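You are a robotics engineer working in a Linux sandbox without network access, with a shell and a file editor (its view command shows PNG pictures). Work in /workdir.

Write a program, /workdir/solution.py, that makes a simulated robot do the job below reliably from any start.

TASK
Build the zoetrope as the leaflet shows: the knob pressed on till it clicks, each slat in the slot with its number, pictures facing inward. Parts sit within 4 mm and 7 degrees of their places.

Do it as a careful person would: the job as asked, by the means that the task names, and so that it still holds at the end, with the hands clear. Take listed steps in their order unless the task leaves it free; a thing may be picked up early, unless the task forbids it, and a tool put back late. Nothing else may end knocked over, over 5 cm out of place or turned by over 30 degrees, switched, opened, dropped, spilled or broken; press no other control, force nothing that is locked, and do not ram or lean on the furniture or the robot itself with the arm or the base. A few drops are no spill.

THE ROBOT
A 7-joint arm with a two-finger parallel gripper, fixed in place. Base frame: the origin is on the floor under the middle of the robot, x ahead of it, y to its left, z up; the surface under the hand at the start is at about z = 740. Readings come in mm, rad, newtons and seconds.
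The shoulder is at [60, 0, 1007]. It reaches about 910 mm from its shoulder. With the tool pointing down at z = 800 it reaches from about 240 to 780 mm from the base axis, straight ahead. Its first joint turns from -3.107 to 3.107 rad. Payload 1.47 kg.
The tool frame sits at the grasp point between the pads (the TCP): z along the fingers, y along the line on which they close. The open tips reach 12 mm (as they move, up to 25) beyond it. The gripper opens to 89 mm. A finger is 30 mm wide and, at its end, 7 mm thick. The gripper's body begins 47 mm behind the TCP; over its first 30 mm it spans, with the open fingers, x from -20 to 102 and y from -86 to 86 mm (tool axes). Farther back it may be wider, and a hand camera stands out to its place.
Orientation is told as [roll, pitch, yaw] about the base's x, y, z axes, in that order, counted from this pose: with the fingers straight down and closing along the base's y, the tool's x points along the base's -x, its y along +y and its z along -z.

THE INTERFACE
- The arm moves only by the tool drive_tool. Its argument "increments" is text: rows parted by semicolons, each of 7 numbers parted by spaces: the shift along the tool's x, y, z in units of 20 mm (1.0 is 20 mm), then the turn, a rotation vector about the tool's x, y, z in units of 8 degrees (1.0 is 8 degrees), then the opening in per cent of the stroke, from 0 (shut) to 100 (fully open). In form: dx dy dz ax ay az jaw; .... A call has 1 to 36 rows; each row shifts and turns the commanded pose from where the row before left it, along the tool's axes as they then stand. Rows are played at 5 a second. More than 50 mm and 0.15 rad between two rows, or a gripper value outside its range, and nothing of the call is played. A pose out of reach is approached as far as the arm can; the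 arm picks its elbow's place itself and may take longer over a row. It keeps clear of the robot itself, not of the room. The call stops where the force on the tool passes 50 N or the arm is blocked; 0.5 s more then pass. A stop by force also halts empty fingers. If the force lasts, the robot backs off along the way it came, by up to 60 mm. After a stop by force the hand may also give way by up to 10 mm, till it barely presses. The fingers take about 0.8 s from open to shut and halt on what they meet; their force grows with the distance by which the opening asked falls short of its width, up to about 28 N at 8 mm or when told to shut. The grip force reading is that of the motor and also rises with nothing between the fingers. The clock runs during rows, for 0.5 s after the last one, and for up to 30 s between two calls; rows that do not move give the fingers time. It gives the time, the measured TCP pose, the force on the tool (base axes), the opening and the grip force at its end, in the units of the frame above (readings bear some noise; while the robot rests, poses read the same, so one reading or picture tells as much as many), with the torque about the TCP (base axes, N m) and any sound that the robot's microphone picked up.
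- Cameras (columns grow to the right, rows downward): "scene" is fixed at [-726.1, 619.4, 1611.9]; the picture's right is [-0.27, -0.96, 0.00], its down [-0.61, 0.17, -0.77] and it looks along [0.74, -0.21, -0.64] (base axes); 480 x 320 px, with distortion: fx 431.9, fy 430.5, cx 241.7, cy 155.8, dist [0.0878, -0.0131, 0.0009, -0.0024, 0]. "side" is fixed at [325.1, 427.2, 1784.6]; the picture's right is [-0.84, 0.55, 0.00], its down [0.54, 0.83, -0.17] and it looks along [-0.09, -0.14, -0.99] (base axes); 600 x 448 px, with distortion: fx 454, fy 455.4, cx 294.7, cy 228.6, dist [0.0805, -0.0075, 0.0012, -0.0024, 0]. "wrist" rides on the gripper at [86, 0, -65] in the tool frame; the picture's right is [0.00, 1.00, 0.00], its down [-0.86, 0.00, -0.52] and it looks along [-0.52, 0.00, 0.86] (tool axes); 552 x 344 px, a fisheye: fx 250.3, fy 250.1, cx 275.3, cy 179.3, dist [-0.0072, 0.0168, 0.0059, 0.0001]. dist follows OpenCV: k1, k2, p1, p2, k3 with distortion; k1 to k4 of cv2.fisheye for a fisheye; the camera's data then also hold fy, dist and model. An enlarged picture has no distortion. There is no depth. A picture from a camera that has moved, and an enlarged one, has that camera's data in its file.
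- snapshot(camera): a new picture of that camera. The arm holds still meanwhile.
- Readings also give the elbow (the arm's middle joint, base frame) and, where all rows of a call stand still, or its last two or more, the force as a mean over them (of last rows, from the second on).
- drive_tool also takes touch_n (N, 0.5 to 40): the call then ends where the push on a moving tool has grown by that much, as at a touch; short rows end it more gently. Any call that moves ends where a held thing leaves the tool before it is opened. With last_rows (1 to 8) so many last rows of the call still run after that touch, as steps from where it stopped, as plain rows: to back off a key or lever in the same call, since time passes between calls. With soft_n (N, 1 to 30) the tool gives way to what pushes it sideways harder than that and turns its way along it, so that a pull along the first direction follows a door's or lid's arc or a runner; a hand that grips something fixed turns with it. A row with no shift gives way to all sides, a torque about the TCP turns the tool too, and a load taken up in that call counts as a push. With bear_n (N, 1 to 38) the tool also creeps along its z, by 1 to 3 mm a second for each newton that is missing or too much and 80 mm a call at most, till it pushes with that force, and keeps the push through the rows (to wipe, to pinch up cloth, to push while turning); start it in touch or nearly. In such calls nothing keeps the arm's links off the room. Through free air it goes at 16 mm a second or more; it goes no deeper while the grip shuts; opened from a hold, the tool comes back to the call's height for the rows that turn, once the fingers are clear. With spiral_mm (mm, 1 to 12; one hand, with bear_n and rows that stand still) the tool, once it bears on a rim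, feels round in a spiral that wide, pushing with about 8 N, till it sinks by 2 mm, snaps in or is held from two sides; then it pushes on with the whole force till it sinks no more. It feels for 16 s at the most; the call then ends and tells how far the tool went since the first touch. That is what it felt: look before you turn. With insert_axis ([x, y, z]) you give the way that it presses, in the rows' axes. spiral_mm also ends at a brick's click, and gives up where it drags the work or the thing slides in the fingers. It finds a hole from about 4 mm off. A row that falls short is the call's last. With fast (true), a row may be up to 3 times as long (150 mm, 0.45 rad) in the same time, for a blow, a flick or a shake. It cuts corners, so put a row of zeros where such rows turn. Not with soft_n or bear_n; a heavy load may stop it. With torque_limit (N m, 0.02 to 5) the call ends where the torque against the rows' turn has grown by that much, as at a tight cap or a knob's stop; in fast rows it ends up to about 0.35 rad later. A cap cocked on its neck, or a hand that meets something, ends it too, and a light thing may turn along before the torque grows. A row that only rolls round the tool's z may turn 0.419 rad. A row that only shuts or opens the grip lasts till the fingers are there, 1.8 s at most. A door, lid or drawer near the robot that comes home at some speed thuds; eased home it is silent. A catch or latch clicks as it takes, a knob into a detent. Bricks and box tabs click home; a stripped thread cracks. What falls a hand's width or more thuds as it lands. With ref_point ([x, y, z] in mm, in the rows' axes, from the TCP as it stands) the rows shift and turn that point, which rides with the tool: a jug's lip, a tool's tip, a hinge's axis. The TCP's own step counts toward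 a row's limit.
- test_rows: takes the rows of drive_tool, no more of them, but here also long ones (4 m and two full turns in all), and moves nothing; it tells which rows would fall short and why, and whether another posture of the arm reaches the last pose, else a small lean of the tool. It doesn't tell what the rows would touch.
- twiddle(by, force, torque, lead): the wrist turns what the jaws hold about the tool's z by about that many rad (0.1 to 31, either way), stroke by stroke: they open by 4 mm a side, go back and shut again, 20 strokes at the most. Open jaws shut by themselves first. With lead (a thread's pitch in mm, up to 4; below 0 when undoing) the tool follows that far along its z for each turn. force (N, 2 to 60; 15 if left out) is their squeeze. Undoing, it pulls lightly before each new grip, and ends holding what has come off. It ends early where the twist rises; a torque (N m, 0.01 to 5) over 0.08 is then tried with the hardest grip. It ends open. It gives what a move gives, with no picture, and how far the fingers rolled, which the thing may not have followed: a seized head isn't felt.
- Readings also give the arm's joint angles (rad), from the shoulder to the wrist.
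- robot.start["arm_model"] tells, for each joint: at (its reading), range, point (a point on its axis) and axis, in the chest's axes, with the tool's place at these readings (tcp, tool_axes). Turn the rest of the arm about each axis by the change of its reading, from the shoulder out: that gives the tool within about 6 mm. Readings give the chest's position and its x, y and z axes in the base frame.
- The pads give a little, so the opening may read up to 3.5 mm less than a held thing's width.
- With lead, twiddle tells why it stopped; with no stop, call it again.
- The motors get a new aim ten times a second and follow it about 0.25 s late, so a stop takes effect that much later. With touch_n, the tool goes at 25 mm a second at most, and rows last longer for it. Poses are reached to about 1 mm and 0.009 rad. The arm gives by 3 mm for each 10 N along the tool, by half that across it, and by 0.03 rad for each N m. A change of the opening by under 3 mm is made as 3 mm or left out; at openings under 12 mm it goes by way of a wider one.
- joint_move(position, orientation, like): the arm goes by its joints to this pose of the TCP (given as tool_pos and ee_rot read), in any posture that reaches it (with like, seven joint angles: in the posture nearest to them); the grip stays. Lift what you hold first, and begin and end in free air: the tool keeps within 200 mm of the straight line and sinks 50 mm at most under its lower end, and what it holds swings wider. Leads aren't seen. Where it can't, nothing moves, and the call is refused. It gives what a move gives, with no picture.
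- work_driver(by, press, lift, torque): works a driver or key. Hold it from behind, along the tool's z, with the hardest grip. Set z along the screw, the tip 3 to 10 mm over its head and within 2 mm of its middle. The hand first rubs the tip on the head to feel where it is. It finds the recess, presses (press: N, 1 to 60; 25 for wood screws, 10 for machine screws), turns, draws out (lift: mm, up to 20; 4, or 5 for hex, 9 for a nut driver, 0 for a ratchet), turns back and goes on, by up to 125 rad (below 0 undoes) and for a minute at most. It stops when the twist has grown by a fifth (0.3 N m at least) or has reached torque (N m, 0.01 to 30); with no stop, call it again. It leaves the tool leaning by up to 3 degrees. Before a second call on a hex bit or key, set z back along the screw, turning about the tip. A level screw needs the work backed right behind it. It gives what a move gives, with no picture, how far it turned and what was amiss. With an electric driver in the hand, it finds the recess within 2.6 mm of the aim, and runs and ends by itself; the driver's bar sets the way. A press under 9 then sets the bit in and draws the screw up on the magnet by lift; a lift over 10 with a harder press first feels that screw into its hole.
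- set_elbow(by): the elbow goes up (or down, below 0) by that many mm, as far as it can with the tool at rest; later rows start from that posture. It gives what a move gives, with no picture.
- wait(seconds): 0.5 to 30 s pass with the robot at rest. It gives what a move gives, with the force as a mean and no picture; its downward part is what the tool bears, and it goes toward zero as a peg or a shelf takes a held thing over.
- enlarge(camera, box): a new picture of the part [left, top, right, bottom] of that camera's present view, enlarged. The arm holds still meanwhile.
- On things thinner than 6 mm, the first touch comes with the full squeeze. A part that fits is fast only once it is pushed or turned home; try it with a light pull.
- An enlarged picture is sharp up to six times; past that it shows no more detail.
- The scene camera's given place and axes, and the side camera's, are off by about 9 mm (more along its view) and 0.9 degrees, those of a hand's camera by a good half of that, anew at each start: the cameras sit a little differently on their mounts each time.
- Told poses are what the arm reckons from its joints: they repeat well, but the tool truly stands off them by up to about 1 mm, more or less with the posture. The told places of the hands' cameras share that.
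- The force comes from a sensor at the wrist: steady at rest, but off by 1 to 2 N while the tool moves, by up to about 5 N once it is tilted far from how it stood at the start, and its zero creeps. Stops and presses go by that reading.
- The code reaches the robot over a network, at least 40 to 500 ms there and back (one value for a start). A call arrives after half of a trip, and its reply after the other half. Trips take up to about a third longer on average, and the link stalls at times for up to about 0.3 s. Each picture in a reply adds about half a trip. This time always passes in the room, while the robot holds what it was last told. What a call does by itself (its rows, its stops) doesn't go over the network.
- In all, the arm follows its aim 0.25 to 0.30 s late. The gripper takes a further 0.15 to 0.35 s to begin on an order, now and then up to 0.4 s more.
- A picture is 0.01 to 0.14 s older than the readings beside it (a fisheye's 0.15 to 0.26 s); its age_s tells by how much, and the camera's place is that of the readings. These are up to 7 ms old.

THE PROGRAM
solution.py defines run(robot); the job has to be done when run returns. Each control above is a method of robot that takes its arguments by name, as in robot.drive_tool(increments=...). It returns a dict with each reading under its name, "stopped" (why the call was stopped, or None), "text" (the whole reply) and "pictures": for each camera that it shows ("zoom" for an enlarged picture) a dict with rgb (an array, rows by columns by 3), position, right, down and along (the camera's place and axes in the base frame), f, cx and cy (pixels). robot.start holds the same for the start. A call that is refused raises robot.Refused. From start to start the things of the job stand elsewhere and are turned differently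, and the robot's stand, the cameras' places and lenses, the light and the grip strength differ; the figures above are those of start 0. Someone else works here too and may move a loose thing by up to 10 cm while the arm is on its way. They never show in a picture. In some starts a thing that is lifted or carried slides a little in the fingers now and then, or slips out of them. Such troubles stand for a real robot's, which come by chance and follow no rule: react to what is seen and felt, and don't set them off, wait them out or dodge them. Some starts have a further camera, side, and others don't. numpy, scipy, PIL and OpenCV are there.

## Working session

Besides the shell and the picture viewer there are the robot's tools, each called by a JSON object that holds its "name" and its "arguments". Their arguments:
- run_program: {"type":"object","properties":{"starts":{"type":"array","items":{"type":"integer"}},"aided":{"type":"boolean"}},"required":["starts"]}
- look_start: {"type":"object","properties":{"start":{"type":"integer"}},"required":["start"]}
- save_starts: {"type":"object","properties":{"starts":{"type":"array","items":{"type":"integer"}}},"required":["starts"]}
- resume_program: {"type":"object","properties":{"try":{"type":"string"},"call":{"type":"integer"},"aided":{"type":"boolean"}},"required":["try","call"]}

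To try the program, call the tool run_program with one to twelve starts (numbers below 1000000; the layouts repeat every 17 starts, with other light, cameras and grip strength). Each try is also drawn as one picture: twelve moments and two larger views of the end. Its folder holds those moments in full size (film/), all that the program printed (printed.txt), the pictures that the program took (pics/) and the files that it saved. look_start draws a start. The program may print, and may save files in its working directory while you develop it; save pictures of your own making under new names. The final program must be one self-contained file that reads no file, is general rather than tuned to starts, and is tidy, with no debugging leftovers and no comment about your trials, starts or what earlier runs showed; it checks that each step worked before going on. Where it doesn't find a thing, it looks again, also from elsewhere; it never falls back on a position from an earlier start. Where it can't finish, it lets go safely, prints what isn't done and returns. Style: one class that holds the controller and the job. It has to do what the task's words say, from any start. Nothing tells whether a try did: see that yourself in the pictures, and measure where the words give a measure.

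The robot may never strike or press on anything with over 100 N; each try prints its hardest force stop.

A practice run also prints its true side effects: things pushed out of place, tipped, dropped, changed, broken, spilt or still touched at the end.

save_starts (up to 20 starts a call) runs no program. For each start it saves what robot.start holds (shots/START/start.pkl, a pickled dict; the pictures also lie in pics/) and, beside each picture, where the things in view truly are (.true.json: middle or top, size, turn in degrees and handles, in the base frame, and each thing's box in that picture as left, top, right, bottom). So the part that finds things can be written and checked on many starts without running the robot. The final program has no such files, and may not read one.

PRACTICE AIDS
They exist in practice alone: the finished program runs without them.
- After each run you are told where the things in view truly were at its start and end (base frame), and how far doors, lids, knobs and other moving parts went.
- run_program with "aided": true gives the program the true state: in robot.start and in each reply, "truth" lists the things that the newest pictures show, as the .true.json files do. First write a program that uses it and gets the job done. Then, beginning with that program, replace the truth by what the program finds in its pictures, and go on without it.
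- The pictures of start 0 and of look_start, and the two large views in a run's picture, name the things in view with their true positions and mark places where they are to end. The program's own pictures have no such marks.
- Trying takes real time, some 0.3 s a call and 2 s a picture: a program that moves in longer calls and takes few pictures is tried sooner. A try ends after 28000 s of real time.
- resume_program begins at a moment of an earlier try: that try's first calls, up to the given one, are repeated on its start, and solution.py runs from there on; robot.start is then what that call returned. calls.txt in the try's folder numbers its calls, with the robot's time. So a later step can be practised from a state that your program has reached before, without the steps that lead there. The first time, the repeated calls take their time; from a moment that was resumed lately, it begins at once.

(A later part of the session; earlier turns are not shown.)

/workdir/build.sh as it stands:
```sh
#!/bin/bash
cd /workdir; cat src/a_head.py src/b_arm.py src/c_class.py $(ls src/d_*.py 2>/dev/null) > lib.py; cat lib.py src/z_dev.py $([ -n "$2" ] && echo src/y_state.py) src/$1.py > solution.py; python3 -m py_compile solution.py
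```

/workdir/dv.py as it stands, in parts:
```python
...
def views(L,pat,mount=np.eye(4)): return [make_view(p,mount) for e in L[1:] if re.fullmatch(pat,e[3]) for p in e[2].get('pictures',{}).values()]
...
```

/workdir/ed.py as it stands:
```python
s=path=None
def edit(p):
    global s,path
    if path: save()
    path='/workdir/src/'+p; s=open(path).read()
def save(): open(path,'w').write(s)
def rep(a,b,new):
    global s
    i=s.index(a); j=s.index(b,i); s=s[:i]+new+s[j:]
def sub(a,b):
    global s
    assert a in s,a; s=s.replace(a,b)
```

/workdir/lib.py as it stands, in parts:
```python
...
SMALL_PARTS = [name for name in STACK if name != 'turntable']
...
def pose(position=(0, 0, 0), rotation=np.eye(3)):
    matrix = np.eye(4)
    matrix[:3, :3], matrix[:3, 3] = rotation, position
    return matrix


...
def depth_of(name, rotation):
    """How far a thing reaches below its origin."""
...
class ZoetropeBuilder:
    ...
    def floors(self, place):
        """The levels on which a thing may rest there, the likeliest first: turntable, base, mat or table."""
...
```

```bash
cd /workdir && sed -n 1,580p src/d_job.py
```

```text
    def note(self, *words):
        pass

    # Finding the kit

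    def survey(self, outward):
        stations = [carry(self.mat, [0, along, 0]) for along in (-285, -95, 95, 285)]
        if np.linalg.norm(stations[0] - self.tool[:3, 3]) > np.linalg.norm(stations[-1] - self.tool[:3, 3]):
            stations.reverse()
        return [self.look_from(station + outward * self.mat[:3, 0] + 380 * UP, station, 215) for station in stations]

    def survey_beneath(self):
        """Slanting pictures round the base, which show what lies beneath the turntable."""
        base, views = self.things['base'][:3, 3], []
        for angle in span(120, 60) * DEGREE:
            outward = level(bearing_of(SHOULDER - base) + angle)
            with suppress(Unfinished):
                views.append(self.look_from(base + 240 * outward + 230 * UP, base + 85 * outward, 100))
        return views

    def find(self, names):
        """Looks the table over for these things, from other places while any is missing."""
        for name in names:
            self.things.pop(name, None)
        for outward in (-55, 55, -140, None):
            views = self.survey(outward) if outward else self.survey_beneath()
            if outward and len(names) > len(STACK):
                self.mat, self.mat_half = find_mat(views, self.things['base'][2, 3]) or (self.mat, self.mat_half)
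            missing = [name for name in names if name not in self.things]
            if 'turntable' in missing:
                self.find_turntable(views)
            if 'turntable' not in self.things:
                continue
            if any(name in SLATS for name in missing):
                self.find_slats(views, [name for name in SLATS if name in missing])
            if any(name in SMALL_PARTS for name in missing):
                self.find_parts(views, [name for name in SMALL_PARTS if name in missing])
            if all(name in self.things for name in names):
                return
        raise Unfinished(f'not found: {[name for name in names if name not in self.things]}')

    def find_turntable(self, views):
        table = rough_turntable(views, self.mat, self.mat_half)
        if table is not None:
            self.things['turntable'] = table
            if not self.measure_loose_turntable():
                del self.things['turntable']

    def measure_loose_turntable(self):
        """Measures the turntable on the mat from above, and learns its numbers."""
        centre = self.things['turntable'][:3, 3]
        view = self.look_from(centre + 240 * UP, centre, 118)
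        table = rough_turntable([view], self.mat, self.mat_half)
        if table is None:
            return False
        score, table = settle_turntable(view, table, self.mat[2, 3], self.band)
        self.note('turntable', table[:3, 3], bearing_of(table[:3, 0]) / DEGREE - 90, score, tilt_of(table) / DEGREE)
        self.things['turntable'] = table
        if score < .6 or not within(view, project(view, carry(table, np.vstack(pieces_of('turntable'))))).all():
            return False
        if self.band is None:
            self.band, self.glyphs = number_band(view, table), table_glyphs(view, table)
        return True

    def find_slats(self, views, names):
        """Looks at the face of every unknown slat and reads its number."""
        under = self.relief(8, without=SMALL_PARTS)
        places = [frame for score, frame in scan_slats(views, self.mat, self.mat_half)
                  if score > .2 and under(frame[None, :3, 3])[0] < self.mat[2, 3] + 5][:len(names) + 5]
        likely, spare = places[:len(names)], places[len(names):]
        self.things.update({f'unread {index}': frame for index, frame in enumerate(likely)})
        found = []
        while len(found) < len(names) and likely + spare:
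            likely.sort(key=lambda frame: distance(frame, self.tool))
            frame = (likely or spare).pop(0)
            target = carry(frame, 14 * UP)
            view = self.look_from(target - 125 * frame[:3, 1] + 165 * UP, target, 56)
            score, frame = settle('slat', frame, [view], [2, 2, .01, .003, .003, .02],
                                  (span(26, 1.3), span(10, .8), [0]), above(self.mat[2, 3] + 15))
            likeness = [(slat_glyph(view, frame) * self.glyphs[SLATS.index(name)]).sum() for name in names]
            self.note('slat face', names[np.argmax(likeness)], frame[:3, 3], score, np.sort(likeness)[-2:])
            if score > .5 and max(likeness) > .7 and all(distance(frame, other) > 30 for other, _ in found):
                found.append((frame, likeness))
        self.things = {name: frame for name, frame in self.things.items() if not name.startswith('unread')}
        if found:
            for row, column in zip(*linear_sum_assignment([likeness for _, likeness in found], maximize=True)):
                self.things[names[column]] = found[row][0]
                self.things[HOLDERS[SLATS.index(names[column])]] = raised(found[row][0], (HOLDER[2] - SLAT[2]) / 2)

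    def find_parts(self, views, names):
        """Gives each of the small parts the place that fits it best."""
        under, places = self.hollow_relief(5), []
        areas = [(raised(self.mat, 5), self.mat_half + [35, 90])]
        if len(names) == 1:
            areas += [(raised(self.things['turntable'], height + 7), np.full(2, 104)) for height in (FLOOR, RIM)]
        sightings = [(strength, place, view) for view, area in product(views, areas)
                     for strength, place in standing_out(view, *area)]
        for _, place, view in sorted(sightings, key=lambda sighting: -sighting[0]):
            is_new = all(np.linalg.norm(place - other) > 7 for other in places)
            if is_new and self.in_sight(place, view.frame[:3, 3], under):
                places.append(place)

        def match(name, place):
            seen = [view for view in showing(views, place) if self.in_sight(place, view.frame[:3, 3], under)]
            return name, *(match_part(name, place, seen, self.floors(place)[::2]) if seen else (0, None))

        finds = [match(name, place) for place, name in product(places[:24 if len(names) > 1 else 96], names)]
        finds += [match(name, frame[:3, 3]) for name, score, frame in finds if .4 < score < .85]
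        spots, table = [], {}
        for name, score, frame in sorted(finds, key=lambda find: -find[1]):
            if score > .3:
                near = [index for index, spot in enumerate(spots) if np.hypot(*(spot - frame[:3, 3])[:2]) < 14]
                if not near:
                    spots.append(frame[:3, 3])
                misses = sum(other == name and apart(frame, missed) < 14 for other, missed in self.misses)
                table.setdefault((near[0] if near else len(spots) - 1, name), (score * .7 ** misses, frame))
        scores = np.array([[table.get((spot, name), [0])[0] for name in names] for spot in range(len(spots))])
        for spot, column in zip(*linear_sum_assignment(scores.reshape(-1, len(names)), maximize=True)):
            if scores[spot, column]:
                self.things[names[column]] = table[spot, names[column]][1]
                self.note('part', names[column], scores[spot, column], self.things[names[column]][:3, 3], tilt_of(self.things[names[column]]) / DEGREE, len(places))

    def evidence(self, view):
        """Per pixel: up to 1 where something colourless shows that is no known thing, below 0 where none can lie."""
        tool = view.told @ inverse(self.told_camera)
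        hand = hand_points(self.opening)
        fingers = [carry(tool, hand[(hand[:, 2] > -50) & (side * hand[:, 1] > 0)]) for side in (-1, 1)]
        holders = [carry(self.things[name], corners_of(HOLDER)) for name in HOLDERS if name in self.things]
        margin = np.ones((int(5 * pixels_per_mm(view, self.mat[:3, 3])) | 1,) * 2)
        white = cv2.morphologyEx(np.uint8(view.rgb.min(2) > 150), cv2.MORPH_OPEN, margin) > 0
        known = cv2.dilate(np.uint8(silhouette(view, self.bodies([*HOLDERS, 'turntable']) + fingers)), margin) > 0
        known |= (cv2.dilate(np.uint8(silhouette(view, self.bodies(HOLDERS))), margin) > 0) & ~white
        rows, columns = view.rgb.shape[:2]
        ground = on_level(view, grid(np.arange(rows), np.arange(columns))[:, ::-1], self.mat[2, 3])
        beyond = (np.abs(carry(inverse(self.mat), ground)[:, :2]) - self.mat_half).reshape(rows, columns, 2)
        weight = .8 * (beyond < 5).all(2) + .2 * (beyond < [40, 120]).all(2)
        plain = is_plain(view.rgb)
        new = weight * cv2.morphologyEx(np.uint8(plain & ~known), cv2.MORPH_OPEN, np.ones((3, 3)))
        hiding = (known | silhouette(view, holders)) & ~is_green(view.rgb)
        return new - 1.5 * (~plain & ~hiding)

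    # Taking hold

    def recognise(self, name, view):
        """Fits every loose part to a close picture of this one's place. One that fits better is noted there instead."""
        place = self.things[name][:3, 3]
        fits = {other: best_of(match_part(other, place, [view], [floor]) for floor in self.floors(place))
                for other in SMALL_PARTS if other not in self.done}
        for other, (score, frame) in sorted(fits.items(), key=lambda item: -item[1][0]):
            if score > max(fits[name][0] + .1, .6) and apart(frame, self.things[other]) > 14:
                self.note('is other', name, other, score, fits[name][0])
                self.things[other] = frame
                return 0, frame
        return fits[name]

    def measure_loose(self, name, views):
        """Measures a loose round thing in close pictures. Tells whether it is still there."""
        frame = self.things[name]
        if name == 'turntable':
            score, frame = settle(name, frame, views, [2, 2, .3, .003, .003, .02], (span(5), span(5), [0]))
        else:
            place = frame[:3, 3]
            if len(views) == 1:
                score, frame = self.recognise(name, views[0])
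            else:
                levels = place[2] - depth_of(name, frame[:3, :3]) + span(3, 1.5)
                score, frame = search_part(name, place, views, levels, 4.8)
            if not any(colour_fits(name, colour) for colour in colour_of(name, frame, views)):
                score = 0
            if name != 'knob' and frame[2, 2] < 0:
                frame = turned(frame, [np.pi, 0, 0])
            upright = pose([*frame[:2, 3], self.floors(frame[:3, 3])[0] + depth_of(name, np.eye(3))])
            if tilt_of(frame) < 20 * DEGREE and distance(upright, frame) < 6:
                level_score, upright = settle(name, upright, views, [2, 2, .03, 1e-4, 1e-4, 1e-4],
                                              (span(3), span(3), [0]))
                if level_score > score - .06 > 0:
                    score, frame = level_score, upright
        last = support(name, frame, views[-1:], grid(span(1.5, .5), span(1.5, .5), [0])).max()
        self.note('loose', name, len(views), frame[:3, 3], tilt_of(frame) / DEGREE, score, last)
        if min(score, last) < .42:
            self.misses.append((name, self.things[name]))
            return False
        sunk = min(self.floors(frame[:3, 3])) - 1 - frame[2, 3] + depth_of(name, frame[:3, :3])
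        sight = views[-1].frame[:3, 3] - frame[:3, 3]
        self.things[name] = pose(max(sunk, 0) * sight / sight[2]) @ frame  # Pictures tell its distance least well.
        return True

    def seat_of(self, name):
        """The height of a stacked thing's origin."""
        heights = [depth_of(other, np.eye(3)) + depth_of(other, FINGERS_DOWN) for other in STACK[:STACK.index(name)]]
        return self.things['base'][2, 3] + BOSS_TOP + sum(heights) + depth_of(name, np.eye(3))

    def on_spindle(self, name, yaw, height=None):
        return pose([*self.things['base'][:2, 3], self.seat_of(name) if height is None else height], turn(yaw * UP))

    def front(self):
        """The direction of the drum's side that lies toward both the slats' holders and the robot."""
        field = np.mean([self.things[holder][:3, 3] for holder in HOLDERS], 0)
        toward_field, toward_robot = unit(([field, SHOULDER] - self.things['base'][:3, 3])[:, :2])
        return bearing_of(toward_field + .6 * toward_robot)

    def plan_placing(self, name, hold, under=None):
        """The best yaw for a held part on the spindle, with its cost; None if there is none."""
        tip = self.things['base'][2, 3] + SPINDLE_TOP + depth_of(name, np.eye(3))
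        options = []
        for yaw in np.arange(24) * np.pi / 12:
            low, high = (self.on_spindle(name, yaw, height) @ inverse(hold) for height in (None, tip + HOVER))
            if reachable(low, 5) and reachable(high, 5):
                cost = .15 * abs(to_polar(high)[5] - to_polar(self.tool)[5]) + .1 * abs(to_polar(high)[5])
                if name == 'turntable':
                    cost += 2 * abs(wrap(yaw - self.front() - 30 * DEGREE))
                if under:
                    cost += max(-self.clearance(raised(low, 15), hand_points(width_of(name) + GAP), under), 0) / 5
                options.append((cost, yaw))
        return min(options, default=None)

    def grasps(self, name, nudge, margin):
        """The poses in which the fingers can shut on a round thing, that far off its middle, the best first."""
        frame, width = self.things[name], width_of(name)
        _, bottom, top = ROUND[name][0][-1]
        under, hollow = self.relief(margin, without=[name]), self.hollow_relief(margin, without=[name])
        wide, outward = self.hollow_relief(10, without=SMALL_PARTS + [name]), self.out_from_under(frame)
        points = hand_points(width + GAP, width)
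        sides = [frame] if name in ('knob', 'turntable') else [frame, turned(frame, [np.pi, 0, 0])]
        line = np.outer(np.linspace(max(bottom, -top), top, 9), UP)
        aside = 11 if margin < 2 or name == 'knob' and frame[2, 2] < -.7 else 8
        headings = np.arange(0, 360, 30 if name == 'turntable' else 10) * DEGREE
        leans = np.r_[-176 if name == 'knob' else -72:0:8, 0:33:4, 40:97 if name == 'knob' else 56:8] * DEGREE
        now, options = to_polar(self.tool), []

        def has_way(tool, hover):
            body = carry(inverse(tool) @ frame, np.vstack(pieces_of(name)))
            return (reachable(tool, 3) and reachable(hover, 3)
                    and self.clearance(hover, np.vstack([points, body]), under) > 2
                    and all(self.clearance(withdrawn(tool, rise, outward), points, hollow) > 1
                            for rise in range(8, LIFT, 8)))

        for side, heading, lean in product(sides, headings, leans):
            rise = bearing_of(side[2, :2]) if tilt_of(side) > DEGREE and name != 'turntable' else 0
            aimed = side @ tool_pose((0, 0, 0), rise + heading, lean)
            if aimed[2, 2] > -np.cos(52 * DEGREE):
                continue
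            deepest = aimed @ pose([np.clip(22 * aimed[2, 0] + nudge, -aside, aside), 0, top + 5 - fingertips(width)])
            tool = self.back_off(deepest, points, hollow, top + 6.5)
< truncated lines 246-292 >
...aise Unfinished(f'no way to take the {name}')

    def push_free(self, name):
        """Gets a part out of a place where the fingers cannot take it."""
        hover, first, shift = self.plan_push(name)
        self.note('push', name, shift, to_polar(first)[3:] / DEGREE)
        self.opening = 0
        self.travel(hover)
        if self.drive([first], pace=4, touch_n=5):
            self.drive([pose(shift) @ first], pace=3, touch_n=8)
            self.things[name] = pose(shift) @ self.things[name]
        leaves = withdrawn(self.tool, 40, self.out_from_under(pose(carry(self.tool, fingertips(0) * UP))))
        self.drive([leaves], pace=10)

    def take(self, name, tool, frame, feel=0.):
        """Comes down on a thing from above, shuts the fingers and lifts it. It may feel for the ground on the way."""
        outward = self.out_from_under(frame) * (name in ROUND)
        opening, way = self.opening, pad_way(tool, outward)
        self.drive([withdrawn(tool, self.tool[2, 3] - tool[2, 3], outward)], rest=1)
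        down = self.descend(tool[2, 3] + 2 * feel, 4, 5, slack=2.5, way=way)
        if down and (not feel or self.descend(tool[2, 3] - feel, 1, 3, slack=2 * feel + 1, way=way)):
            self.set_opening(0)
            hold = between_pads(inverse(reading_pose(self.reading)) @ frame, name)
            self.note('shut', name, self.reading['opening'], self.reading['finger_force'], self.reading['wrist_force'])
            if -4.5 < self.reading['opening'] - width_of(name, hold) < 2.5:
                self.held, self.hold = name, hold
                self.drive([withdrawn(self.tool, LIFT, outward)], pace=12, rest=1)
                return True
            self.set_opening(opening)
        self.drive([withdrawn(self.tool, 40, outward)])
        return False

    def approach(self, name, aside):
        """Measures a round thing from above and again with the hand over it. Gives the grasp, if it is there."""
        frame, self.opening = self.things[name], width_of(name) + GAP
        outward, off_spindle = self.out_from_under(frame), apart(frame, self.things['base'])
        eye = frame[:3, 3] + 175 * UP + aside + 3 * (ELBOW_ROOM - 10 - off_spindle) * outward
        views = [] if name == 'turntable' or off_spindle < 3 else [self.look_from(eye, frame[:3, 3], 45)]
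        if off_spindle >= 3 and not (self.measure_loose(name, views) if views else self.measure_loose_turntable()):
            return None
        for attempt in range(4):
            grasp = self.plan_grasp(name)
            if not grasp:
                self.push_free(name)
                return None
            tool, frame = grasp
            hover = withdrawn(tool, 40, self.out_from_under(frame))
            shift, spin = offset_between(self.tool, hover)
            if attempt and np.linalg.norm(shift) < 15 and np.linalg.norm(spin) < .3:
                break
            self.travel(hover)
            camera = carry(self.tool, self.told_camera[:3, 3])
            in_sight = self.in_sight(frame[:3, 3], camera, self.hollow_relief(8, without=SMALL_PARTS + [name]))
            if attempt == 3 or off_spindle < 3 or not in_sight:
                break
            views.append(self.look(frame[:3, 3], 105 if name == 'turntable' else 45))
            if not self.measure_loose(name, views):
                return None
        return grasp

    def pick_round(self, name):
        for attempt in range(6):
            self.mind_posture()
            grasp = self.approach(name, 60 * (attempt > 1) * level(attempt * np.pi / 2))
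            if grasp is None:
                self.find([name])
            elif self.take(name, *grasp):
                return
        raise Unfinished(f'the {name} could not be taken')

    def let_go(self, opening, rise):
        if self.held:
            self.things[self.held] = self.tool @ self.hold
        self.held = None
        self.set_opening(opening)
        self.drive([raised(self.tool, rise)], pace=20, rest=3)

    # The stack

    def measure_hold(self, view):
        """Measures how a round thing sits in the fingers."""
        name, tool = self.held, reading_pose(self.reading)
        yaw = bearing_of(self.hold[1, :2]) - np.pi / 2
        square = pose(rotation=turn((round(yaw * 6 / np.pi) * np.pi / 6 if name == 'turntable' else yaw) * UP))
        frame = tool @ self.hold @ square
        spin = .01 if name == 'turntable' else 1e-4

        def off_pads(points):
            return np.abs(np.abs(carry(inverse(frame), points)[:, 1]) - width_of(name) / 2) > 1.5

        score, found = settle(name, frame, [view], [1, 1, 1, .001, .001, spin], ([0], span(2, .5), span(1)), off_pads)
        for slip in np.array([0, -8, 8, -18, 18]) * DEGREE:
            other = settle(name, turned(frame, [0, slip, 0]), [view], [1, 1, 1, .002, .1, spin],
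                           (span(6), span(1.5, .75), span(9)), off_pads)
            if other[0] > score + .04:
                score, found = other
        hold = inverse(tool) @ found @ inverse(square)
        self.note('hold', name, score, (hold[:3, 3] - self.hold[:3, 3]), turn_vector(hold[:3, :3] @ self.hold[:3, :3].T) / DEGREE)
        if score > .5:
            self.hold = hold

    def measure_spindle(self, view):
        base = self.things['base']
        score, found = settle('base', base, [view], [1, 1, .001, 1e-5, 1e-5, 1e-5], (span(1, .5), span(1, .5), [0]),
                              above(base[2, 3] + SPINDLE_TOP - 12))
        self.note('spindle', score, found[:3, 3] - base[:3, 3])
        if score > .5 and distance(found, base) < 1.5:
            self.things['base'] = found

    def twist_down(self, height):
        """Works a part that binds down the spindle, turning it to and fro."""
        axis = self.things['base']
        for touch in (12, 18, 26, 34):
            drops = np.arange(self.tool[2, 3] - height, 0, -2)[::-1]
            twists = np.resize([0, 5, 0, -5], len(drops))[::-1] * DEGREE
            frames = [turned(raised(axis, -drop), twist * UP) @ inverse(axis) @ self.tool
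                      for drop, twist in zip(drops, twists)]
            finished = self.drive(frames, touch_n=touch)
            self.note('twist', touch, self.tool[2, 3] - height)
            if finished or self.tool[2, 3] < height + 3:
                return

    def thread(self, name):
        """Puts the held part on the spindle and lets it go."""
        foot = depth_of(name, np.eye(3))
        tip = self.things['base'][2, 3] + SPINDLE_TOP + foot
        placing = self.plan_placing(name, self.hold, self.relief(3, without=['base']))
        if not placing:
            raise Unfinished(f'the spindle is out of reach with the {name} held this way')
        _, yaw = placing

        def at(height):
            return self.on_spindle(name, yaw, height) @ inverse(self.hold)

        def threaded():
            return self.tool[2, 3] < at(tip - 4)[2, 3]

        for _ in range(4):
            self.travel(at(tip + HOVER))
            if name == 'turntable':
                view = self.look(carry(self.tool, [35, 0, 30]), 75)
            else:
                view = self.look(self.on_spindle(name, yaw, tip + HOVER / 2 - 2)[:3, 3], 46)
                self.measure_spindle(view)
            self.measure_hold(view)
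            self.drive([at(tip + HOVER), at(tip + 10)], pace=20, rest=3)
            self.descend(at(tip - 7)[2, 3], 1.5, 6)
            if not threaded():
                self.drive(rest=3, bear_n=10, spiral_mm=4, insert_axis=self.downward())
                self.tool = reading_pose(self.reading)
                self.note('spiral', self.tool[2, 3] - at(tip)[2, 3], self.reading['text'].split('\n')[-1])
            if threaded():
                break
            self.drive([raised(self.tool, at(tip + HOVER)[2, 3] - self.tool[2, 3])], pace=10)
        else:
            raise Unfinished(f'the {name} does not go onto the spindle')
        lowest, points = at(self.seat_of(name)), hand_points(width_of(name) + 6, width_of(name))
        lowest = raised(lowest, max(2.5 - self.clearance(lowest, points, self.relief(2)), 0) + .5)
        if self.tool[2, 3] > lowest[2, 3] and not self.descend(lowest[2, 3], 3, 10, slack=3):
            self.twist_down(lowest[2, 3])
        self.note('down', name, self.tool[2, 3] - lowest[2, 3], (self.tool @ self.hold)[2, 3] - self.seat_of(name), self.reading['wrist_force'])
        self.let_go(width_of(name) + 6, tip - foot + 45 - self.tool[2, 3])

    def press_knob(self):
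        """Presses the knob with the shut fingertips till it clicks."""
        top = carry(self.things['knob'], depth_of('knob', FINGERS_DOWN) * UP)
        outward = bearing_of(top - SHOULDER)
        options = [fingertips_on(top, outward, lean * DEGREE) for lean in range(0, 40, 5)]
        tool = next((tool for tool in options if reachable(raised(tool, 30), 3)), options[-1])
        self.opening = 0
        for _ in range(3):
            self.travel(raised(tool, 30))
            zero = np.array(self.reading['wrist_force'])
            self.descend(tool[2, 3] - 10, 3, 4)
            heard = ''
            for force in (15, 23, 31, 38, 38, 44):
                push = np.array(self.reading['wrist_force']) - zero
                eased = pose(np.clip(.13 * push, -2, 2) * [1, 1, 0]) @ self.tool
                if force > 38:
                    self.drive([raised(eased, -.3 * (force - push[2]))], pace=1, rest=4)
                else:
                    self.drive([eased], rest=6, bear_n=force, insert_axis=self.downward())
                self.note('press', force, reading_pose(self.reading)[:3, 3] - tool[:3, 3], self.reading['wrist_force'], self.reading['stopped'])
                heard += self.reading['text']
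                clicked = 'snap' in heard or 'click' in heard
                if clicked:
                    break
            self.drive([raised(self.tool, 35)], pace=10, rest=3)
            self.tool = reading_pose(self.reading)
            if clicked:
                return
        raise Unfinished('the knob does not click')

    def height_on_spindle(self, name):
        """How far over its seat a part sits on the spindle; None if it is not there."""
        seat, tip = self.on_spindle(name, 0), self.things['base'][2, 3] + SPINDLE_TOP
        if name == 'turntable':
            view = self.look(seat[:3, 3], 115)
            seat = turn_to_numbers(view, seat, self.band)
        else:
            view = self.look(np.r_[seat[:2, 3], (seat[2, 3] + 2 * tip) / 3], 52)
        spread = [.2, .2, 2, .005, .005, .02 if name == 'turntable' else 1e-4]
        score, frame = settle(name, seat, [view], spread, (span(1), span(1), span(1.5, .75)))
        for height in np.arange(12, tip - seat[2, 3] + 15, 20):
            higher = settle(name, raised(seat, height), [view], spread, ([0], [0], span(10, .7)))
            if higher[0] > score + .1:
                score, frame = higher
        self.note('seated', name, score, frame[:3, 3] - seat[:3, 3], tilt_of(frame) / DEGREE)
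        if score < .45:
            return None
        self.things[name] = frame
        return frame[2, 3] - seat[2, 3]

    def lean_of_hold(self):
        """The tool's lean at which the held part stands upright."""
        return np.arctan2(self.hold[0, 2], -self.hold[2, 2])

    def free_spots(self, room):
        """Spots of the mat with that much room round them, well away from the spindle, the nearest first."""
        spots = carry(self.mat, grid(*(span(size - 50, 15) for size in self.mat_half), [0]))
        spots = [spot for spot in spots[self.relief(room)(spots) < self.mat[2, 3] + 1]
                 if np.linalg.norm(spot - self.things['base'][:3, 3]) > ELBOW_ROOM + 20
                 and 330 < np.hypot(*(spot - SHOULDER)[:2]) < 640]
        return sorted(spots, key=lambda spot: np.linalg.norm(spot - self.tool[:3, 3]))

    def set_down(self, name):
        """Sets the held part upright on a free spot of the mat."""
        under, points = self.relief(3), hand_points(width_of(name) + 8, width_of(name))
        leans = set(np.clip(self.lean_of_hold(), np.arange(-30, -17, 4) * DEGREE, np.arange(54, 35, -6) * DEGREE))
        options = []
        for spot in self.free_spots(48)[:16]:
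            for heading, lean in product(np.arange(24) * np.pi / 12, leans):
                tool = tool_pose(spot, heading, lean) @ pose(-self.hold[:3, 3])
                rest = depth_of(name, (tool @ self.hold)[:3, :3]) + .5
                fall = max(1.5 - self.clearance(raised(tool, rest), points, under), 0)
                tool = raised(tool, rest + fall)
                if reachable(tool, 5) and reachable(raised(tool, 40), 5):
                    cost = fall / 20 + tilt_of(tool @ self.hold) + .05 * abs(to_polar(tool)[5] - to_polar(self.tool)[5])
                    options.append((cost, fall, tool))
        if not options:
            raise Unfinished(f'no free spot to stand the {name} on')
        _, fall, tool = min(options, key=lambda option: option[0])
        self.note('set down', name, fall, tilt_of(tool @ self.hold) / DEGREE, tool[:3, 3])
        self.travel(raised(tool, 30))
        self.descend(tool[2, 3], 2.5, 4)
        self.let_go(width_of(name) + 8, 40)

    def make_room(self):
        """Moves the parts away that the turntable would hang over."""
        for name in STACK[STACK.index('turntable') + 1:]:
            for _ in range(3):
                if apart(self.things[name], self.things['base']) < ELBOW_ROOM - 8:
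                    try:
                        self.pick_round(name)
                        self.set_down(name)
                    except Dropped:
                        self.find([name])

    def stack(self, name):
        """Gets a part onto the spindle, standing it upright first where it has to."""
        for _ in range(8):
            if name == 'turntable':
                self.make_room()
            try:
                self.pick_round(name)
                if abs(self.lean_of_hold()) > MOST_LEAN:
                    self.set_down(name)
                    continue
                self.thread(name)
            except Dropped:
                self.note('DROPPED', name, self.tool[:3, 3])
                del self.things[name]
                self.opening = width_of(name) + 6
                tip = carry(self.things['base'], SPINDLE_TOP * UP)
                self.look_from(tip + 100 * UP - 80 * level(bearing_of(tip - SHOULDER)), tip - 40 * UP, 60)
            height = self.height_on_spindle(name)
            if height is None:
                self.find([name])
            elif height < 12:
                return
        raise Unfinished(f'the {name} is not on the spindle')

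    # The slats

    def slot(self, name, spin=0.):
        """A slat's pose in its slot, if the drum were turned by that much."""
        yaw = bearing_of(self.things['turntable'][:3, 0]) + spin
        return self.on_spindle('turntable', yaw) @ slot_frame(SLATS.index(name) + 1)
```

```bash
cd /workdir && diff src_bak_5/d_job.py src/d_job.py; diff src_bak_5/c_class.py src/c_class.py; diff src_bak_5/b_arm.py src/b_arm.py; diff src_bak_5/a_head.py src/a_head.py
```

```text
12a13,21
>     def survey_beneath(self):
>         """Slanting pictures round the base, which show what lies beneath the turntable."""
>         base, views = self.things['base'][:3, 3], []
>         for angle in span(120, 60) * DEGREE:
>             outward = level(bearing_of(SHOULDER - base) + angle)
>             with suppress(Unfinished):
>                 views.append(self.look_from(base + 240 * outward + 230 * UP, base + 85 * outward, 100))
>         return views
> 
17,19c26,28
<         for outward in (-55, 55, -140):
<             views = self.survey(outward)
<             if len(names) > len(STACK):
---
>         for outward in (-55, 55, -140, None):
>             views = self.survey(outward) if outward else self.survey_beneath()
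>             if outward and len(names) > len(STACK):
84c93
<         under, places = self.relief(5), []
---
>         under, places = self.hollow_relief(5), []
172a182
>             self.misses.append((name, self.things[name]))
174c184,186
<         self.things[name] = frame
---
>         sunk = min(self.floors(frame[:3, 3])) - 1 - frame[2, 3] + depth_of(name, frame[:3, :3])
>         sight = views[-1].frame[:3, 3] - frame[:3, 3]
>         self.things[name] = pose(max(sunk, 0) * sight / sight[2]) @ frame  # Pictures tell its distance least well.
206c218
<     def grasps(self, name, nudge):
---
>     def grasps(self, name, nudge, margin):
210c222,223
<         under, wide = self.relief(3, without=[name]), self.relief(10, without=SMALL_PARTS + [name])
---
>         under, hollow = self.relief(margin, without=[name]), self.hollow_relief(margin, without=[name])
>         wide, outward = self.hollow_relief(10, without=SMALL_PARTS + [name]), self.out_from_under(frame)
214c227
<         aside = 11 if name == 'knob' and frame[2, 2] < -.7 else 8
---
>         aside = 11 if margin < 2 or name == 'knob' and frame[2, 2] < -.7 else 8
216c229
<         leans = np.r_[-176 if name == 'knob' else -72:0:8, 0:33:4, 40:97 if name == 'knob' else 40:8] * DEGREE
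---
>         leans = np.r_[-176 if name == 'knob' else -72:0:8, 0:33:4, 40:97 if name == 'knob' else 56:8] * DEGREE
217a231,238
> 
>         def has_way(tool, hover):
>             body = carry(inverse(tool) @ frame, np.vstack(pieces_of(name)))
>             return (reachable(tool, 3) and reachable(hover, 3)
>                     and self.clearance(hover, np.vstack([points, body]), under) > 2
>                     and all(self.clearance(withdrawn(tool, rise, outward), points, hollow) > 1
>                             for rise in range(8, LIFT, 8)))
> 
224,225c245,246
<             tool = self.back_off(deepest, points, under, top + 6.5)
<             if tool is not None and reachable(tool, 3) and reachable(raised(tool, 40), 3):
---
>             tool = self.back_off(deepest, points, hollow, top + 6.5)
>             if tool is not None and has_way(tool, hover := withdrawn(tool, LIFT, outward)):
228,229c249,250
<                 crowded = self.clearance(raised(tool, 12), hand_points(width + GAP + 8), under) < 4
<                 hidden = not self.in_sight(frame[:3, 3], carry(raised(tool, 40), self.told_camera[:3, 3]), wide)
---
>                 crowded = self.clearance(withdrawn(tool, 12, outward), hand_points(width + GAP + 8), hollow) < 4
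>                 hidden = not self.in_sight(frame[:3, 3], carry(hover, self.told_camera[:3, 3]), wide)
238c259
<         for nudges in ([0], [-8, 8]):
---
>         for nudges, margin in (([0], 3), ([-8, 8], 3), ([-11, 0, 11], 1)):
240,243c261,265
<             for cost, tool, side, lean in [grasp for nudge in nudges for grasp in self.grasps(name, nudge)[:40]]:
<                 placing = self.plan_placing(name, inverse(tool) @ side) if abs(lean) < MOST_LEAN else (0, None)
<                 if placing:
<                     options.append((cost + placing[0], tool, side))
---
>             for nudge in nudges:
>                 for cost, tool, side, lean in self.grasps(name, nudge, margin)[:40]:
>                     placing = self.plan_placing(name, inverse(tool) @ side) if abs(lean) < MOST_LEAN else (0, None)
>                     if placing:
>                         options.append((cost + placing[0], tool, side))
247a270,291
>         return None
> 
>     def plan_push(self, name):
>         """The tool's poses for pushing a part to the nearest open spot with the shut fingertips, and that shift."""
>         frame, shut = self.things[name], hand_points(0)
>         under, hollow = self.relief(2, without=[name]), self.hollow_relief(2, without=[name])
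>         skin, outward = carry(frame, np.vstack(pieces_of(name))), self.out_from_under(frame)
>         shifts = [(spot - frame[:3, 3]) * [1, 1, 0] for spot in self.free_spots(35)]
>         for shift in sorted(shifts, key=np.linalg.norm):
>             track = np.vstack([skin + share * shift for share in np.linspace(0, 1, 12)])
>             if not 25 < np.linalg.norm(shift) < 170 or (hollow(track) > track[:, 2] + 2).any():
>                 continue
>             behind = frame[:3, 3] + (((skin - frame[:3, 3]) @ unit(shift)).min() - 14) * unit(shift)
>             for lean, side, aside in product(sorted(span(45, 7.5) * DEGREE, key=abs), (-1, 1), (0, -8, 8)):
>                 heading = bearing_of(shift) + side * np.pi / 2
>                 first = tool_pose(behind + aside * level(heading), heading, lean) @ pose(-fingertips(0) * UP)
>                 first = raised(first, skin[:, 2].min() + 3 - carry(first, shut)[:, 2].min())
>                 path = [withdrawn(first, rise, outward) for rise in range(40, 0, -8)]
>                 path += [pose(share * shift) @ first for share in np.linspace(0, 1, 12)]
>                 if (all(reachable(tool, 4) and self.clearance(tool, shut, hollow) > 1.5 for tool in path)
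>                         and min(self.clearance(tool, shut, under) for tool in (path[0], path[-1])) > 1.5):
>                     return path[0], first, shift
249a294,305
>     def push_free(self, name):
>         """Gets a part out of a place where the fingers cannot take it."""
>         hover, first, shift = self.plan_push(name)
>         self.note('push', name, shift, to_polar(first)[3:] / DEGREE)
>         self.opening = 0
>         self.travel(hover)
>         if self.drive([first], pace=4, touch_n=5):
>             self.drive([pose(shift) @ first], pace=3, touch_n=8)
>             self.things[name] = pose(shift) @ self.things[name]
>         leaves = withdrawn(self.tool, 40, self.out_from_under(pose(carry(self.tool, fingertips(0) * UP))))
>         self.drive([leaves], pace=10)
> 
252,253c308,310
<         opening, way = self.opening, pad_way(tool)
<         self.drive([withdrawn(tool, self.tool[2, 3] - tool[2, 3])], rest=1)
---
>         outward = self.out_from_under(frame) * (name in ROUND)
>         opening, way = self.opening, pad_way(tool, outward)
>         self.drive([withdrawn(tool, self.tool[2, 3] - tool[2, 3], outward)], rest=1)
261c318
<                 self.drive([withdrawn(self.tool, LIFT)], pace=12, rest=1)
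---
>                 self.drive([withdrawn(self.tool, LIFT, outward)], pace=12, rest=1)
264c321
<         self.drive([withdrawn(self.tool, 40)])
---
>         self.drive([withdrawn(self.tool, 40, outward)])
269,275c326,330
<         centre, self.opening = self.things[name][:3, 3], width_of(name) + GAP
<         if apart(self.things[name], self.things['base']) < 3:
<             tool, frame = self.plan_grasp(name)
<             self.travel(withdrawn(tool, 40))
<             return tool, frame
<         views = [] if name == 'turntable' else [self.look_from(centre + 175 * UP + aside, centre, 45)]
<         if not (self.measure_loose(name, views) if views else self.measure_loose_turntable()):
---
>         frame, self.opening = self.things[name], width_of(name) + GAP
>         outward, off_spindle = self.out_from_under(frame), apart(frame, self.things['base'])
>         eye = frame[:3, 3] + 175 * UP + aside + 3 * (ELBOW_ROOM - 10 - off_spindle) * outward
>         views = [] if name == 'turntable' or off_spindle < 3 else [self.look_from(eye, frame[:3, 3], 45)]
>         if off_spindle >= 3 and not (self.measure_loose(name, views) if views else self.measure_loose_turntable()):
277,283c332,347
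<         tool, frame = self.plan_grasp(name)
<         for _ in range(3):
<             self.travel(withdrawn(tool, 40))
<             view = self.look(frame[:3, 3], 105 if name == 'turntable' else 45)
<             if not self.in_sight(frame[:3, 3], view.frame[:3, 3], self.relief(8, without=SMALL_PARTS + [name])):
<                 return tool, frame
<             views.append(view)
---
>         for attempt in range(4):
>             grasp = self.plan_grasp(name)
>             if not grasp:
>                 self.push_free(name)
>                 return None
>             tool, frame = grasp
>             hover = withdrawn(tool, 40, self.out_from_under(frame))
>             shift, spin = offset_between(self.tool, hover)
>             if attempt and np.linalg.norm(shift) < 15 and np.linalg.norm(spin) < .3:
>                 break
>             self.travel(hover)
>             camera = carry(self.tool, self.told_camera[:3, 3])
>             in_sight = self.in_sight(frame[:3, 3], camera, self.hollow_relief(8, without=SMALL_PARTS + [name]))
>             if attempt == 3 or off_spindle < 3 or not in_sight:
>                 break
>             views.append(self.look(frame[:3, 3], 105 if name == 'turntable' else 45))
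286,291c350
<             tool, frame = self.plan_grasp(name)
<             shift, spin = offset_between(self.tool, withdrawn(tool, 40))
<             if np.linalg.norm(shift) < 15 and np.linalg.norm(spin) < .3:
<                 return tool, frame
<         self.travel(withdrawn(tool, 40))
<         return tool, frame
---
>         return grasp
298d356
<                 self.misses.append((name, self.things[name]))
110a111,125
>     def hollow_relief(self, margin, without=()):
>         """The same, but open beneath the turntable once that is on the spindle."""
>         upper = self.relief(margin, without)
>         if 'turntable' not in self.done:
>             return upper
>         lower = self.relief(margin, [*without, *self.done[self.done.index('turntable'):]])
>         ceiling = self.things['turntable'][2, 3] - depth_of('turntable', np.eye(3)) - margin
>         return lambda points: np.where(points[:, 2] < ceiling, lower(points), upper(points))
> 
>     def out_from_under(self, frame):
>         """The level direction away from the spindle for a thing down by the turntable's edge; else zero."""
>         outward = (frame - self.things['base'])[:3, 3]
>         is_near = 'turntable' in self.done and outward[2] < BOSS_TOP and np.hypot(*outward[:2]) < ELBOW_ROOM - 10
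>         return level(bearing_of(outward)) * is_near
> 
34,37c34,37
< def pad_way(tool):
<     """The way upward in the plane of the pads, scaled to rise by 1."""
<     way = UP - tool[2, 1] * tool[:3, 1]
<     return way / way[2]
---
> def pad_way(tool, outward=np.zeros(3)):
>     """The way upward in the plane of the pads, scaled to rise by 1. It slants toward a level direction, if given."""
>     way, along = UP - tool[2, 1] * tool[:3, 1], unit(np.cross(tool[:3, 1], UP))
>     return way / way[2] + 1.3 * (along @ outward) * along
40,41c40,41
< def withdrawn(tool, height):
<     return pose(height * pad_way(tool)) @ tool
---
> def withdrawn(tool, height, outward=np.zeros(3)):
>     return pose(height * pad_way(tool, outward)) @ tool
```

```bash
cd /workdir && grep -n "def floors" -A 14 src/c_class.py; grep -n "def builder" -A 30 dv.py; ls runs/030*; grep -n "turntable" runs/030_start17/printed.txt | head -20
```

```text
72:    def floors(self, place):
73-        """The levels on which a thing may rest there, the likeliest first: turntable, base, mat or table."""
74-        if 'turntable' in self.things:
75-            x, y, z = carry(inverse(self.things['turntable']), place)
76-            if np.hypot(x, y) < SLOT_EDGES[-1] + 4 and z > FLOOR + 1:
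77-                on_rim = np.hypot(x, y) > SLOT_EDGES[0] - 2
78-                return place[2] - z + np.roll([FLOOR, FLOOR + 5, RIM, RIM - 4], 2 * on_rim)
79-        if np.hypot(*(place - self.things['base'][:3, 3])[:2]) < BASE_RADIUS:
80-            return self.mat[2, 3] + np.array([13, 9, 17, 5])
81-        inside = (self.mat_half - np.abs(carry(inverse(self.mat), place)[:2])).min()
82-        levels = self.mat[2, 3] - np.linspace(0, MAT_THICKNESS, 3)[::1 if inside > 0 else -1]
83-        return levels[:1] if abs(inside) > 35 else levels
84-
85-    def bodies(self, without=()):
86-        """The convex pieces of all known things. A slat in the drum counts as thicker, since it may lean."""
41:def builder(run,method,call,quiet=False):
42-    m,a,i,st=next(s for s in states(run) if s[0]==method and s[2]==call)
43-    B=ZoetropeBuilder.__new__(ZoetropeBuilder); B.misses=[]; B.__dict__.update(pickle.loads(st))
44-    B.note=(lambda *w: None) if quiet else (lambda *w: print('   ',*['%.2f'%x if isinstance(x,(float,np.floating)) else x for x in w]))
45-    return B,a
46-def pics(L,a,b,mount): return [pic(L,i,mount) for i in range(a,b+1) if L[i][2].get('pictures')]
47-def calib3(run,L):
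48-    k=[int(m[1]) for m in (re.match(r'\[(\d+)\] cal ',l) for l in open(run+'/notes.txt')) if m][-1]
49-    V=[make_view(p) for e in L[1:k+1] for p in e[2].get('pictures',{}).values()][-6:]; mount=np.eye(4)
50-    p=blobs(is_red(V[4].rgb),5)[0]; c=on_level(V[4],p,758).mean(0)
51-    return mount,fit_mount(pose([*c[:2],749]),V,mount)
runs/030_start17:
calls.txt
film
film.png
log.pkl
notes.txt
pics
printed.txt
solution.py
states.pkl

runs/030_start18:
calls.txt
film
film.png
log.pkl
notes.txt
pics
printed.txt
solution.py
states.pkl

runs/030_start20:
calls.txt
film
film.png
log.pkl
notes.txt
pics
printed.txt
solution.py
states.pkl

runs/030_start21:
calls.txt
film
film.png
log.pkl
notes.txt
pics
printed.txt
solution.py
states.pkl

runs/030_start24:
calls.txt
film
film.png
log.pkl
notes.txt
pics
printed.txt
solution.py
states.pkl

runs/030_start25:
calls.txt
film
film.png
log.pkl
notes.txt
pics
printed.txt
solution.py
states.pkl

runs/030_start27:
calls.txt
film
film.png
log.pkl
notes.txt
pics
printed.txt
solution.py
states.pkl

runs/030_start29:
calls.txt
film
film.png
log.pkl
notes.txt
pics
printed.txt
solution.py
states.pkl

runs/030_start30:
calls.txt
film
film.png
log.pkl
notes.txt
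pics
printed.txt
solution.py
states.pkl

runs/030_start31:
calls.txt
film
film.png
log.pkl
notes.txt
pics
printed.txt
solution.py
states.pkl
```

```bash
cd /workdir && ls runs | tail -30; for s in 62 63 64; do grep -n "turntable" runs/029_start$s/printed.txt | head -8; done
```

```text
027_start55
027_start56
027_start57
027_start58
027_start59
027_start60
027_start61
028_start61
029_start62
029_start63
029_start64
029_start65
029_start66
029_start67
029_start68
029_start69
029_start70
029_start71
029_start72
029_start73
030_start17
030_start18
030_start20
030_start21
030_start24
030_start25
030_start27
030_start29
030_start30
030_start31
```

```bash
cd /workdir && for r in 029_start62 029_start63 029_start64 030_start17 030_start20 030_start21; do echo $r; grep "turntable" runs/$r/notes.txt | head -8 | cut -c1-170; done; grep -n "^FLOOR\|^RIM\|FLOOR" src/a_head.py | head; grep -n "def depth_of" -A 5 src/*.py
```

```text
029_start62
[38] turntable [141.34 762.84 771.28] -55.24 0.98 0.02
[132] turntable [141.52 762.8  771.28] -55.24 0.97 0.02
[132] grasp turntable 0.82 [0] [769.45 785.12] [  3.01 -15.73  10.82]
[136] loose turntable 1 [141.57 762.64 771.59] 0.14 0.83 0.83
[136] grasp turntable 0.80 [0] [769.3  785.45] [  3.09 -15.82  10.8 ]
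[139] shut turntable 28.80 28.00 [-0.1, 1.0, 1.8]
[143] hold turntable 0.82 [-0.47 -0.58 -0.28] [-0.15  0.05  0.3 ]
[146] down turntable 0.00 0.50 [-0.2, -0.7, 0.7]
029_start63
[40] turntable [494.71 294.46 771.43] -90.09 0.99 0.03
[139] turntable [494.82 294.36 771.42] -90.05 0.97 0.00
[139] grasp turntable 0.55 [0] [525.09 784.08] [-0.   -0.   25.85]
[142] loose turntable 1 [494.46 294.13 771.19] 0.19 0.78 0.78
[142] grasp turntable 0.51 [0] [524.69 783.85] [ 0.09 -0.16 25.84]
[145] shut turntable 28.80 28.00 [-0.3, -0.2, 0.2]
[149] hold turntable 0.76 [ 1.07  0.79 -0.16] [-0.02  0.01  0.2 ]
[152] down turntable 0.00 0.50 [0.0, -0.2, -2.4]
029_start64
[38] turntable [142.67 686.8  771.21] -205.86 0.97 0.04
[155] turntable [142.56 686.83 771.21] -205.88 0.98 0.04
[155] grasp turntable 0.75 [0] [691.79 783.87] [ 0.02 -0.04 10.97]
[159] loose turntable 1 [142.66 686.65 770.93] 0.25 0.80 0.80
[159] grasp turntable 0.69 [0] [691.64 783.59] [ 0.05 -0.24 11.03]
[162] shut turntable 28.80 27.90 [0.2, 0.0, -0.4]
[166] hold turntable 0.77 [ 1.29 -0.97 -0.15] [-0.1   0.01 -0.2 ]
[169] down turntable 0.00 0.50 [0.3, 0.5, -2.8]
030_start17
[39] turntable [141.94 631.02 771.34] -45.19 0.96 0.02
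[176] turntable [142.02 631.49 771.34] -45.25 0.96 0.02
[176] grasp turntable 0.46 [0] [636.8 784. ] [ 0.01 -0.02 22.15]
[180] loose turntable 1 [141.87 630.73 770.77] 0.14 0.77 0.77
[180] grasp turntable 0.43 [0] [639.25 788.23] [-0.04 -0.13 22.07]
[183] shut turntable 28.90 28.10 [0.3, 0.1, -0.3]
[187] hold turntable 0.49 [ 0.76 -1.82  1.27] [0.01 0.02 0.04]
[194] hold turntable 0.33 [-0.01  0.22  0.13] [-0.02 17.5  -0.21]
030_start20
[39] turntable [235.75 660.89 772.19] -212.25 0.96 0.00
[169] turntable [235.66 660.87 772.19] -212.24 0.96 0.01
[169] grasp turntable 0.63 [0] [683.81 784.85] [ -0.01  -0.01 -17.35]
[173] loose turntable 1 [235.83 660.95 772.06] 0.20 0.81 0.81
[173] grasp turntable 0.64 [0] [687.14 789.18] [ -0.08  -0.18 -17.24]
[176] shut turntable 30.00 27.80 [-0.4, 0.4, 0.4]
[180] hold turntable 0.51 [ 0.51 -0.81  1.5 ] [ 0.01 -0.01 -0.04]
[184] down turntable 0.00 0.50 [-1.8, -1.3, 3.1]
030_start21
[37] turntable [105.53 664.88 771.91] -45.06 0.98 0.02
[194] turntable [105.29 665.01 771.92] -45.01 0.98 0.02
[194] grasp turntable 0.60 [0] [666.55 784.58] [ -0.01  -0.01 -41.12]
[197] loose turntable 1 [105.46 665.02 771.98] 0.17 0.80 0.80
[197] grasp turntable 0.48 [0] [668.85 788.86] [ -0.09  -0.15 -10.97]
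[200] loose turntable 2 [107.62 667.41 776.59] 0.15 0.44 0.54
[200] grasp turntable 0.43 [0] [671.85 793.11] [ -0.1   -0.12 -10.98]
[203] shut turntable 28.80 27.80 [0.0, 0.4, 0.2]
42:FLOOR, RIM = -17, -3.6
719:    return pose(SLOT_RADIUS * level(angle) + (FLOOR + SLAT[2] / 2) * UP, turn((angle - np.pi / 2) * UP))
731:    local = np.stack([radii * np.cos(angles), radii * np.sin(angles), 0 * radii + FLOOR], -1)
src/a_head.py:492:def depth_of(name, rotation):
src/a_head.py-493-    """How far a thing reaches below its origin."""
src/a_head.py-494-    if name not in ROUND:
src/a_head.py-495-        return np.abs(rotation[2]) @ SLAT / 2
src/a_head.py-496-    upright = rotation[2, 2]
src/a_head.py-497-    return max(radius * np.sqrt(max(1 - upright ** 2, 0)) - end * upright
```

```bash
cd /workdir && cp -r src src_bak_6 && cat > /tmp/e1.py <<'EOF'
from ed import *
edit('d_job.py')
sub("""        sunk = min(self.floors(frame[:3, 3])) - 1 - frame[2, 3] + depth_of(name, frame[:3, :3])
        sight = views[-1].frame[:3, 3] - frame[:3, 3]
        self.things[name] = pose(max(sunk, 0) * sight / sight[2]) @ frame  # Pictures tell its distance least well.
        return True
""","""        if name in SMALL_PARTS:  # Pictures tell the distance least well, so the floor sets a limit to it.
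            sunk = min(self.floors(frame[:3, 3])) - 1 - frame[2, 3] + depth_of(name, frame[:3, :3])
            sight = views[-1].frame[:3, 3] - frame[:3, 3]
            frame = pose(max(sunk, 0) * sight / sight[2]) @ frame
        self.things[name] = frame
        return True
""")
save()
EOF
cp /tmp/e1.py e1_tmp.py && python3 e1_tmp.py; rm e1_tmp.py; ./build.sh x_full; cat dv.py | head -45; cat /tmp/u4.py | head -40
```

```text
import pickle,glob,json,time,re,sys
from lib import *
from mont import mont
np.set_printoptions(precision=2,suppress=True,linewidth=200)
WORDS='one two three four five six seven eight nine ten eleven twelve'.split()
NM={'collar':'thrust collar','bearing':'ball bearing','weight':'hub weight','sleeve':'spacer sleeve','turntable':'slotted turntable'}
def truth(s):
    T={}
    for f in glob.glob(f'shots/{s%17}/pics/*.true.json'):
        for t in json.load(open(f))['things']: T[t['name']]=t
    return T
def load(run):
    L=pickle.load(open(run+'/log.pkl','rb'))
    for e in L[1:]:
        for p in e[2].get('pictures',{}).values(): p['rgb']=cv2.imdecode(p['rgb'],1)
    return L
def views(L,pat,mount=np.eye(4)): return [make_view(p,mount) for e in L[1:] if re.fullmatch(pat,e[3]) for p in e[2].get('pictures',{}).values()]
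def calib(L):
    V=views(L,'cal')[-6:]; mount=np.eye(4)
    p=blobs(is_red(V[4].rgb),5)[0]; c=on_level(V[4],p,758).mean(0)
    return mount,fit_mount(pose([*c[:2],749]),V,mount)
def bgr(view,g=.75): return ((view.rgb[:,:,::-1]/255.)**g*255).astype(np.uint8)
def draw(view,items,scale=2,crop=None,keep=None):
    im=cv2.resize(bgr(view),None,fx=scale,fy=scale,interpolation=cv2.INTER_CUBIC)
    for name,fr in items:
        for u,v in outline(name,fr,view,keep)[1]:
            if abs(u)<1e4 and abs(v)<1e4: cv2.circle(im,(int((u+.5)*scale),int((v+.5)*scale)),1,(255,0,255),-1)
    if crop is not None:
        c=(project(view,items[0][1][:3,3])+.5)*scale; im=cv2.getRectSubPix(im,(crop,crop),tuple(map(float,c)))
    return im
def startof(run): return int(re.search(r'start(\d+)',run).group(1))
def calib2(L):
    V=[make_view(p) for e in L[1:16] for p in e[2].get('pictures',{}).values()][-6:]; mount=np.eye(4)
    p=blobs(is_red(V[4].rgb),5)[0]; c=on_level(V[4],p,758).mean(0)
    return mount,fit_mount(pose([*c[:2],749]),V,mount)
def pic(L,i,mount=np.eye(4)): return make_view(L[i][2]['pictures']['zoom'],mount)
def toolat(L,i):
    while 'tool_pos' not in L[i][2]: i-=1
    return reading_pose(L[i][2])
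def states(run): return pickle.load(open('runs/'+run+'/states.pkl','rb'))
def builder(run,method,call,quiet=False):
    m,a,i,st=next(s for s in states(run) if s[0]==method and s[2]==call)
    B=ZoetropeBuilder.__new__(ZoetropeBuilder); B.misses=[]; B.__dict__.update(pickle.loads(st))
    B.note=(lambda *w: None) if quiet else (lambda *w: print('   ',*['%.2f'%x if isinstance(x,(float,np.floating)) else x for x in w]))
    return B,a
from dv import *
import multiprocessing as mp
def state(run,name):
    i=[s[2] for s in states(run) if s[0]=='pick_round' and s[1]==(name,)][-1]
    return builder(run,'pick_round',i,True)[0]
def sample_pose(B,name,rng,kind):
    for _ in range(2000):
        if kind=='drum': p=B.things['base'][:3,3]+rng.uniform(97,125)*level(rng.uniform(0,6.3))
        elif kind=='strip': p=carry(B.mat,[-B.mat_half[0]-rng.uniform(-5,22),rng.uniform(-50,B.mat_half[1]),0])
        else: p=carry(B.mat,[*(rng.uniform(-1,1,2)*B.mat_half),0])
        lying=rng.random()<(.15 if name=='weight' else .5)
        tilt=(np.pi/2+(.29 if name=='knob' else 0)*-1) if lying else (np.pi if name=='knob' and rng.random()<.3 else 0)
        R=turn(level(rng.uniform(0,6.3))*tilt)
        f=pose([*p[:2],0],R); pts=carry(f,np.vstack(pieces_of(name)))
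        u=B.relief(0,without=[name,'turntable'])(pts)
        if u.max()>B.mat[2,3]+1: continue
        inside=(np.abs(carry(inverse(B.mat),pts)[:,:2])<B.mat_half).all(1)
        if inside.any() and not inside.all(): continue
        if kind=='mat' and apart(f,B.things['base'])<125: continue
        return raised(f,B.mat[2,3]-(0 if inside.all() else 9.7)+depth_of(name,R)),tilt
def job(a):
    run,name,kind,seed=a; rng=np.random.default_rng(seed); B=state(run,name); f,t=sample_pose(B,name,rng,kind); B.things[name]=f
    t0=time.time()
    ok=1
    if not B.plan_grasp(name):
        try: h,t_,sh=B.plan_push(name); ok=1.01; print('push',name,round(apart(f,B.things['base'])),sh.round(),round(180-tilt_of(t_)/DEGREE))
        except Unfinished: ok=0
    return kind,name,ok,round(t/DEGREE),round(apart(f,B.things['base'])),round(np.hypot(*(f[:3,3]-SHOULDER)[:2])),carry(inverse(B.mat),f[:3,3])[:2].round(),run[-2:],seed,round(time.time()-t0,1)
if __name__=='__main__':
    runs=['029_start%d'%s for s in (62,63,64,66,68,71,73)]
    J=[(runs[k%7],('weight','sleeve','knob')[k%3],kind,k) for kind in ('drum','strip','mat') for k in range(42)]
    with mp.Pool(2) as P: R=P.map(job,J,1)
    for kind in ('drum','strip','mat'):
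        r=[x for x in R if x[0]==kind]; print(kind,sum(x[2] for x in r),len(r),'time',max(x[-1] for x in r))
        for x in sorted(r,key=lambda x:x[4]):
            if not x[2]: print('   ',x[1],*x[3:-1])
```

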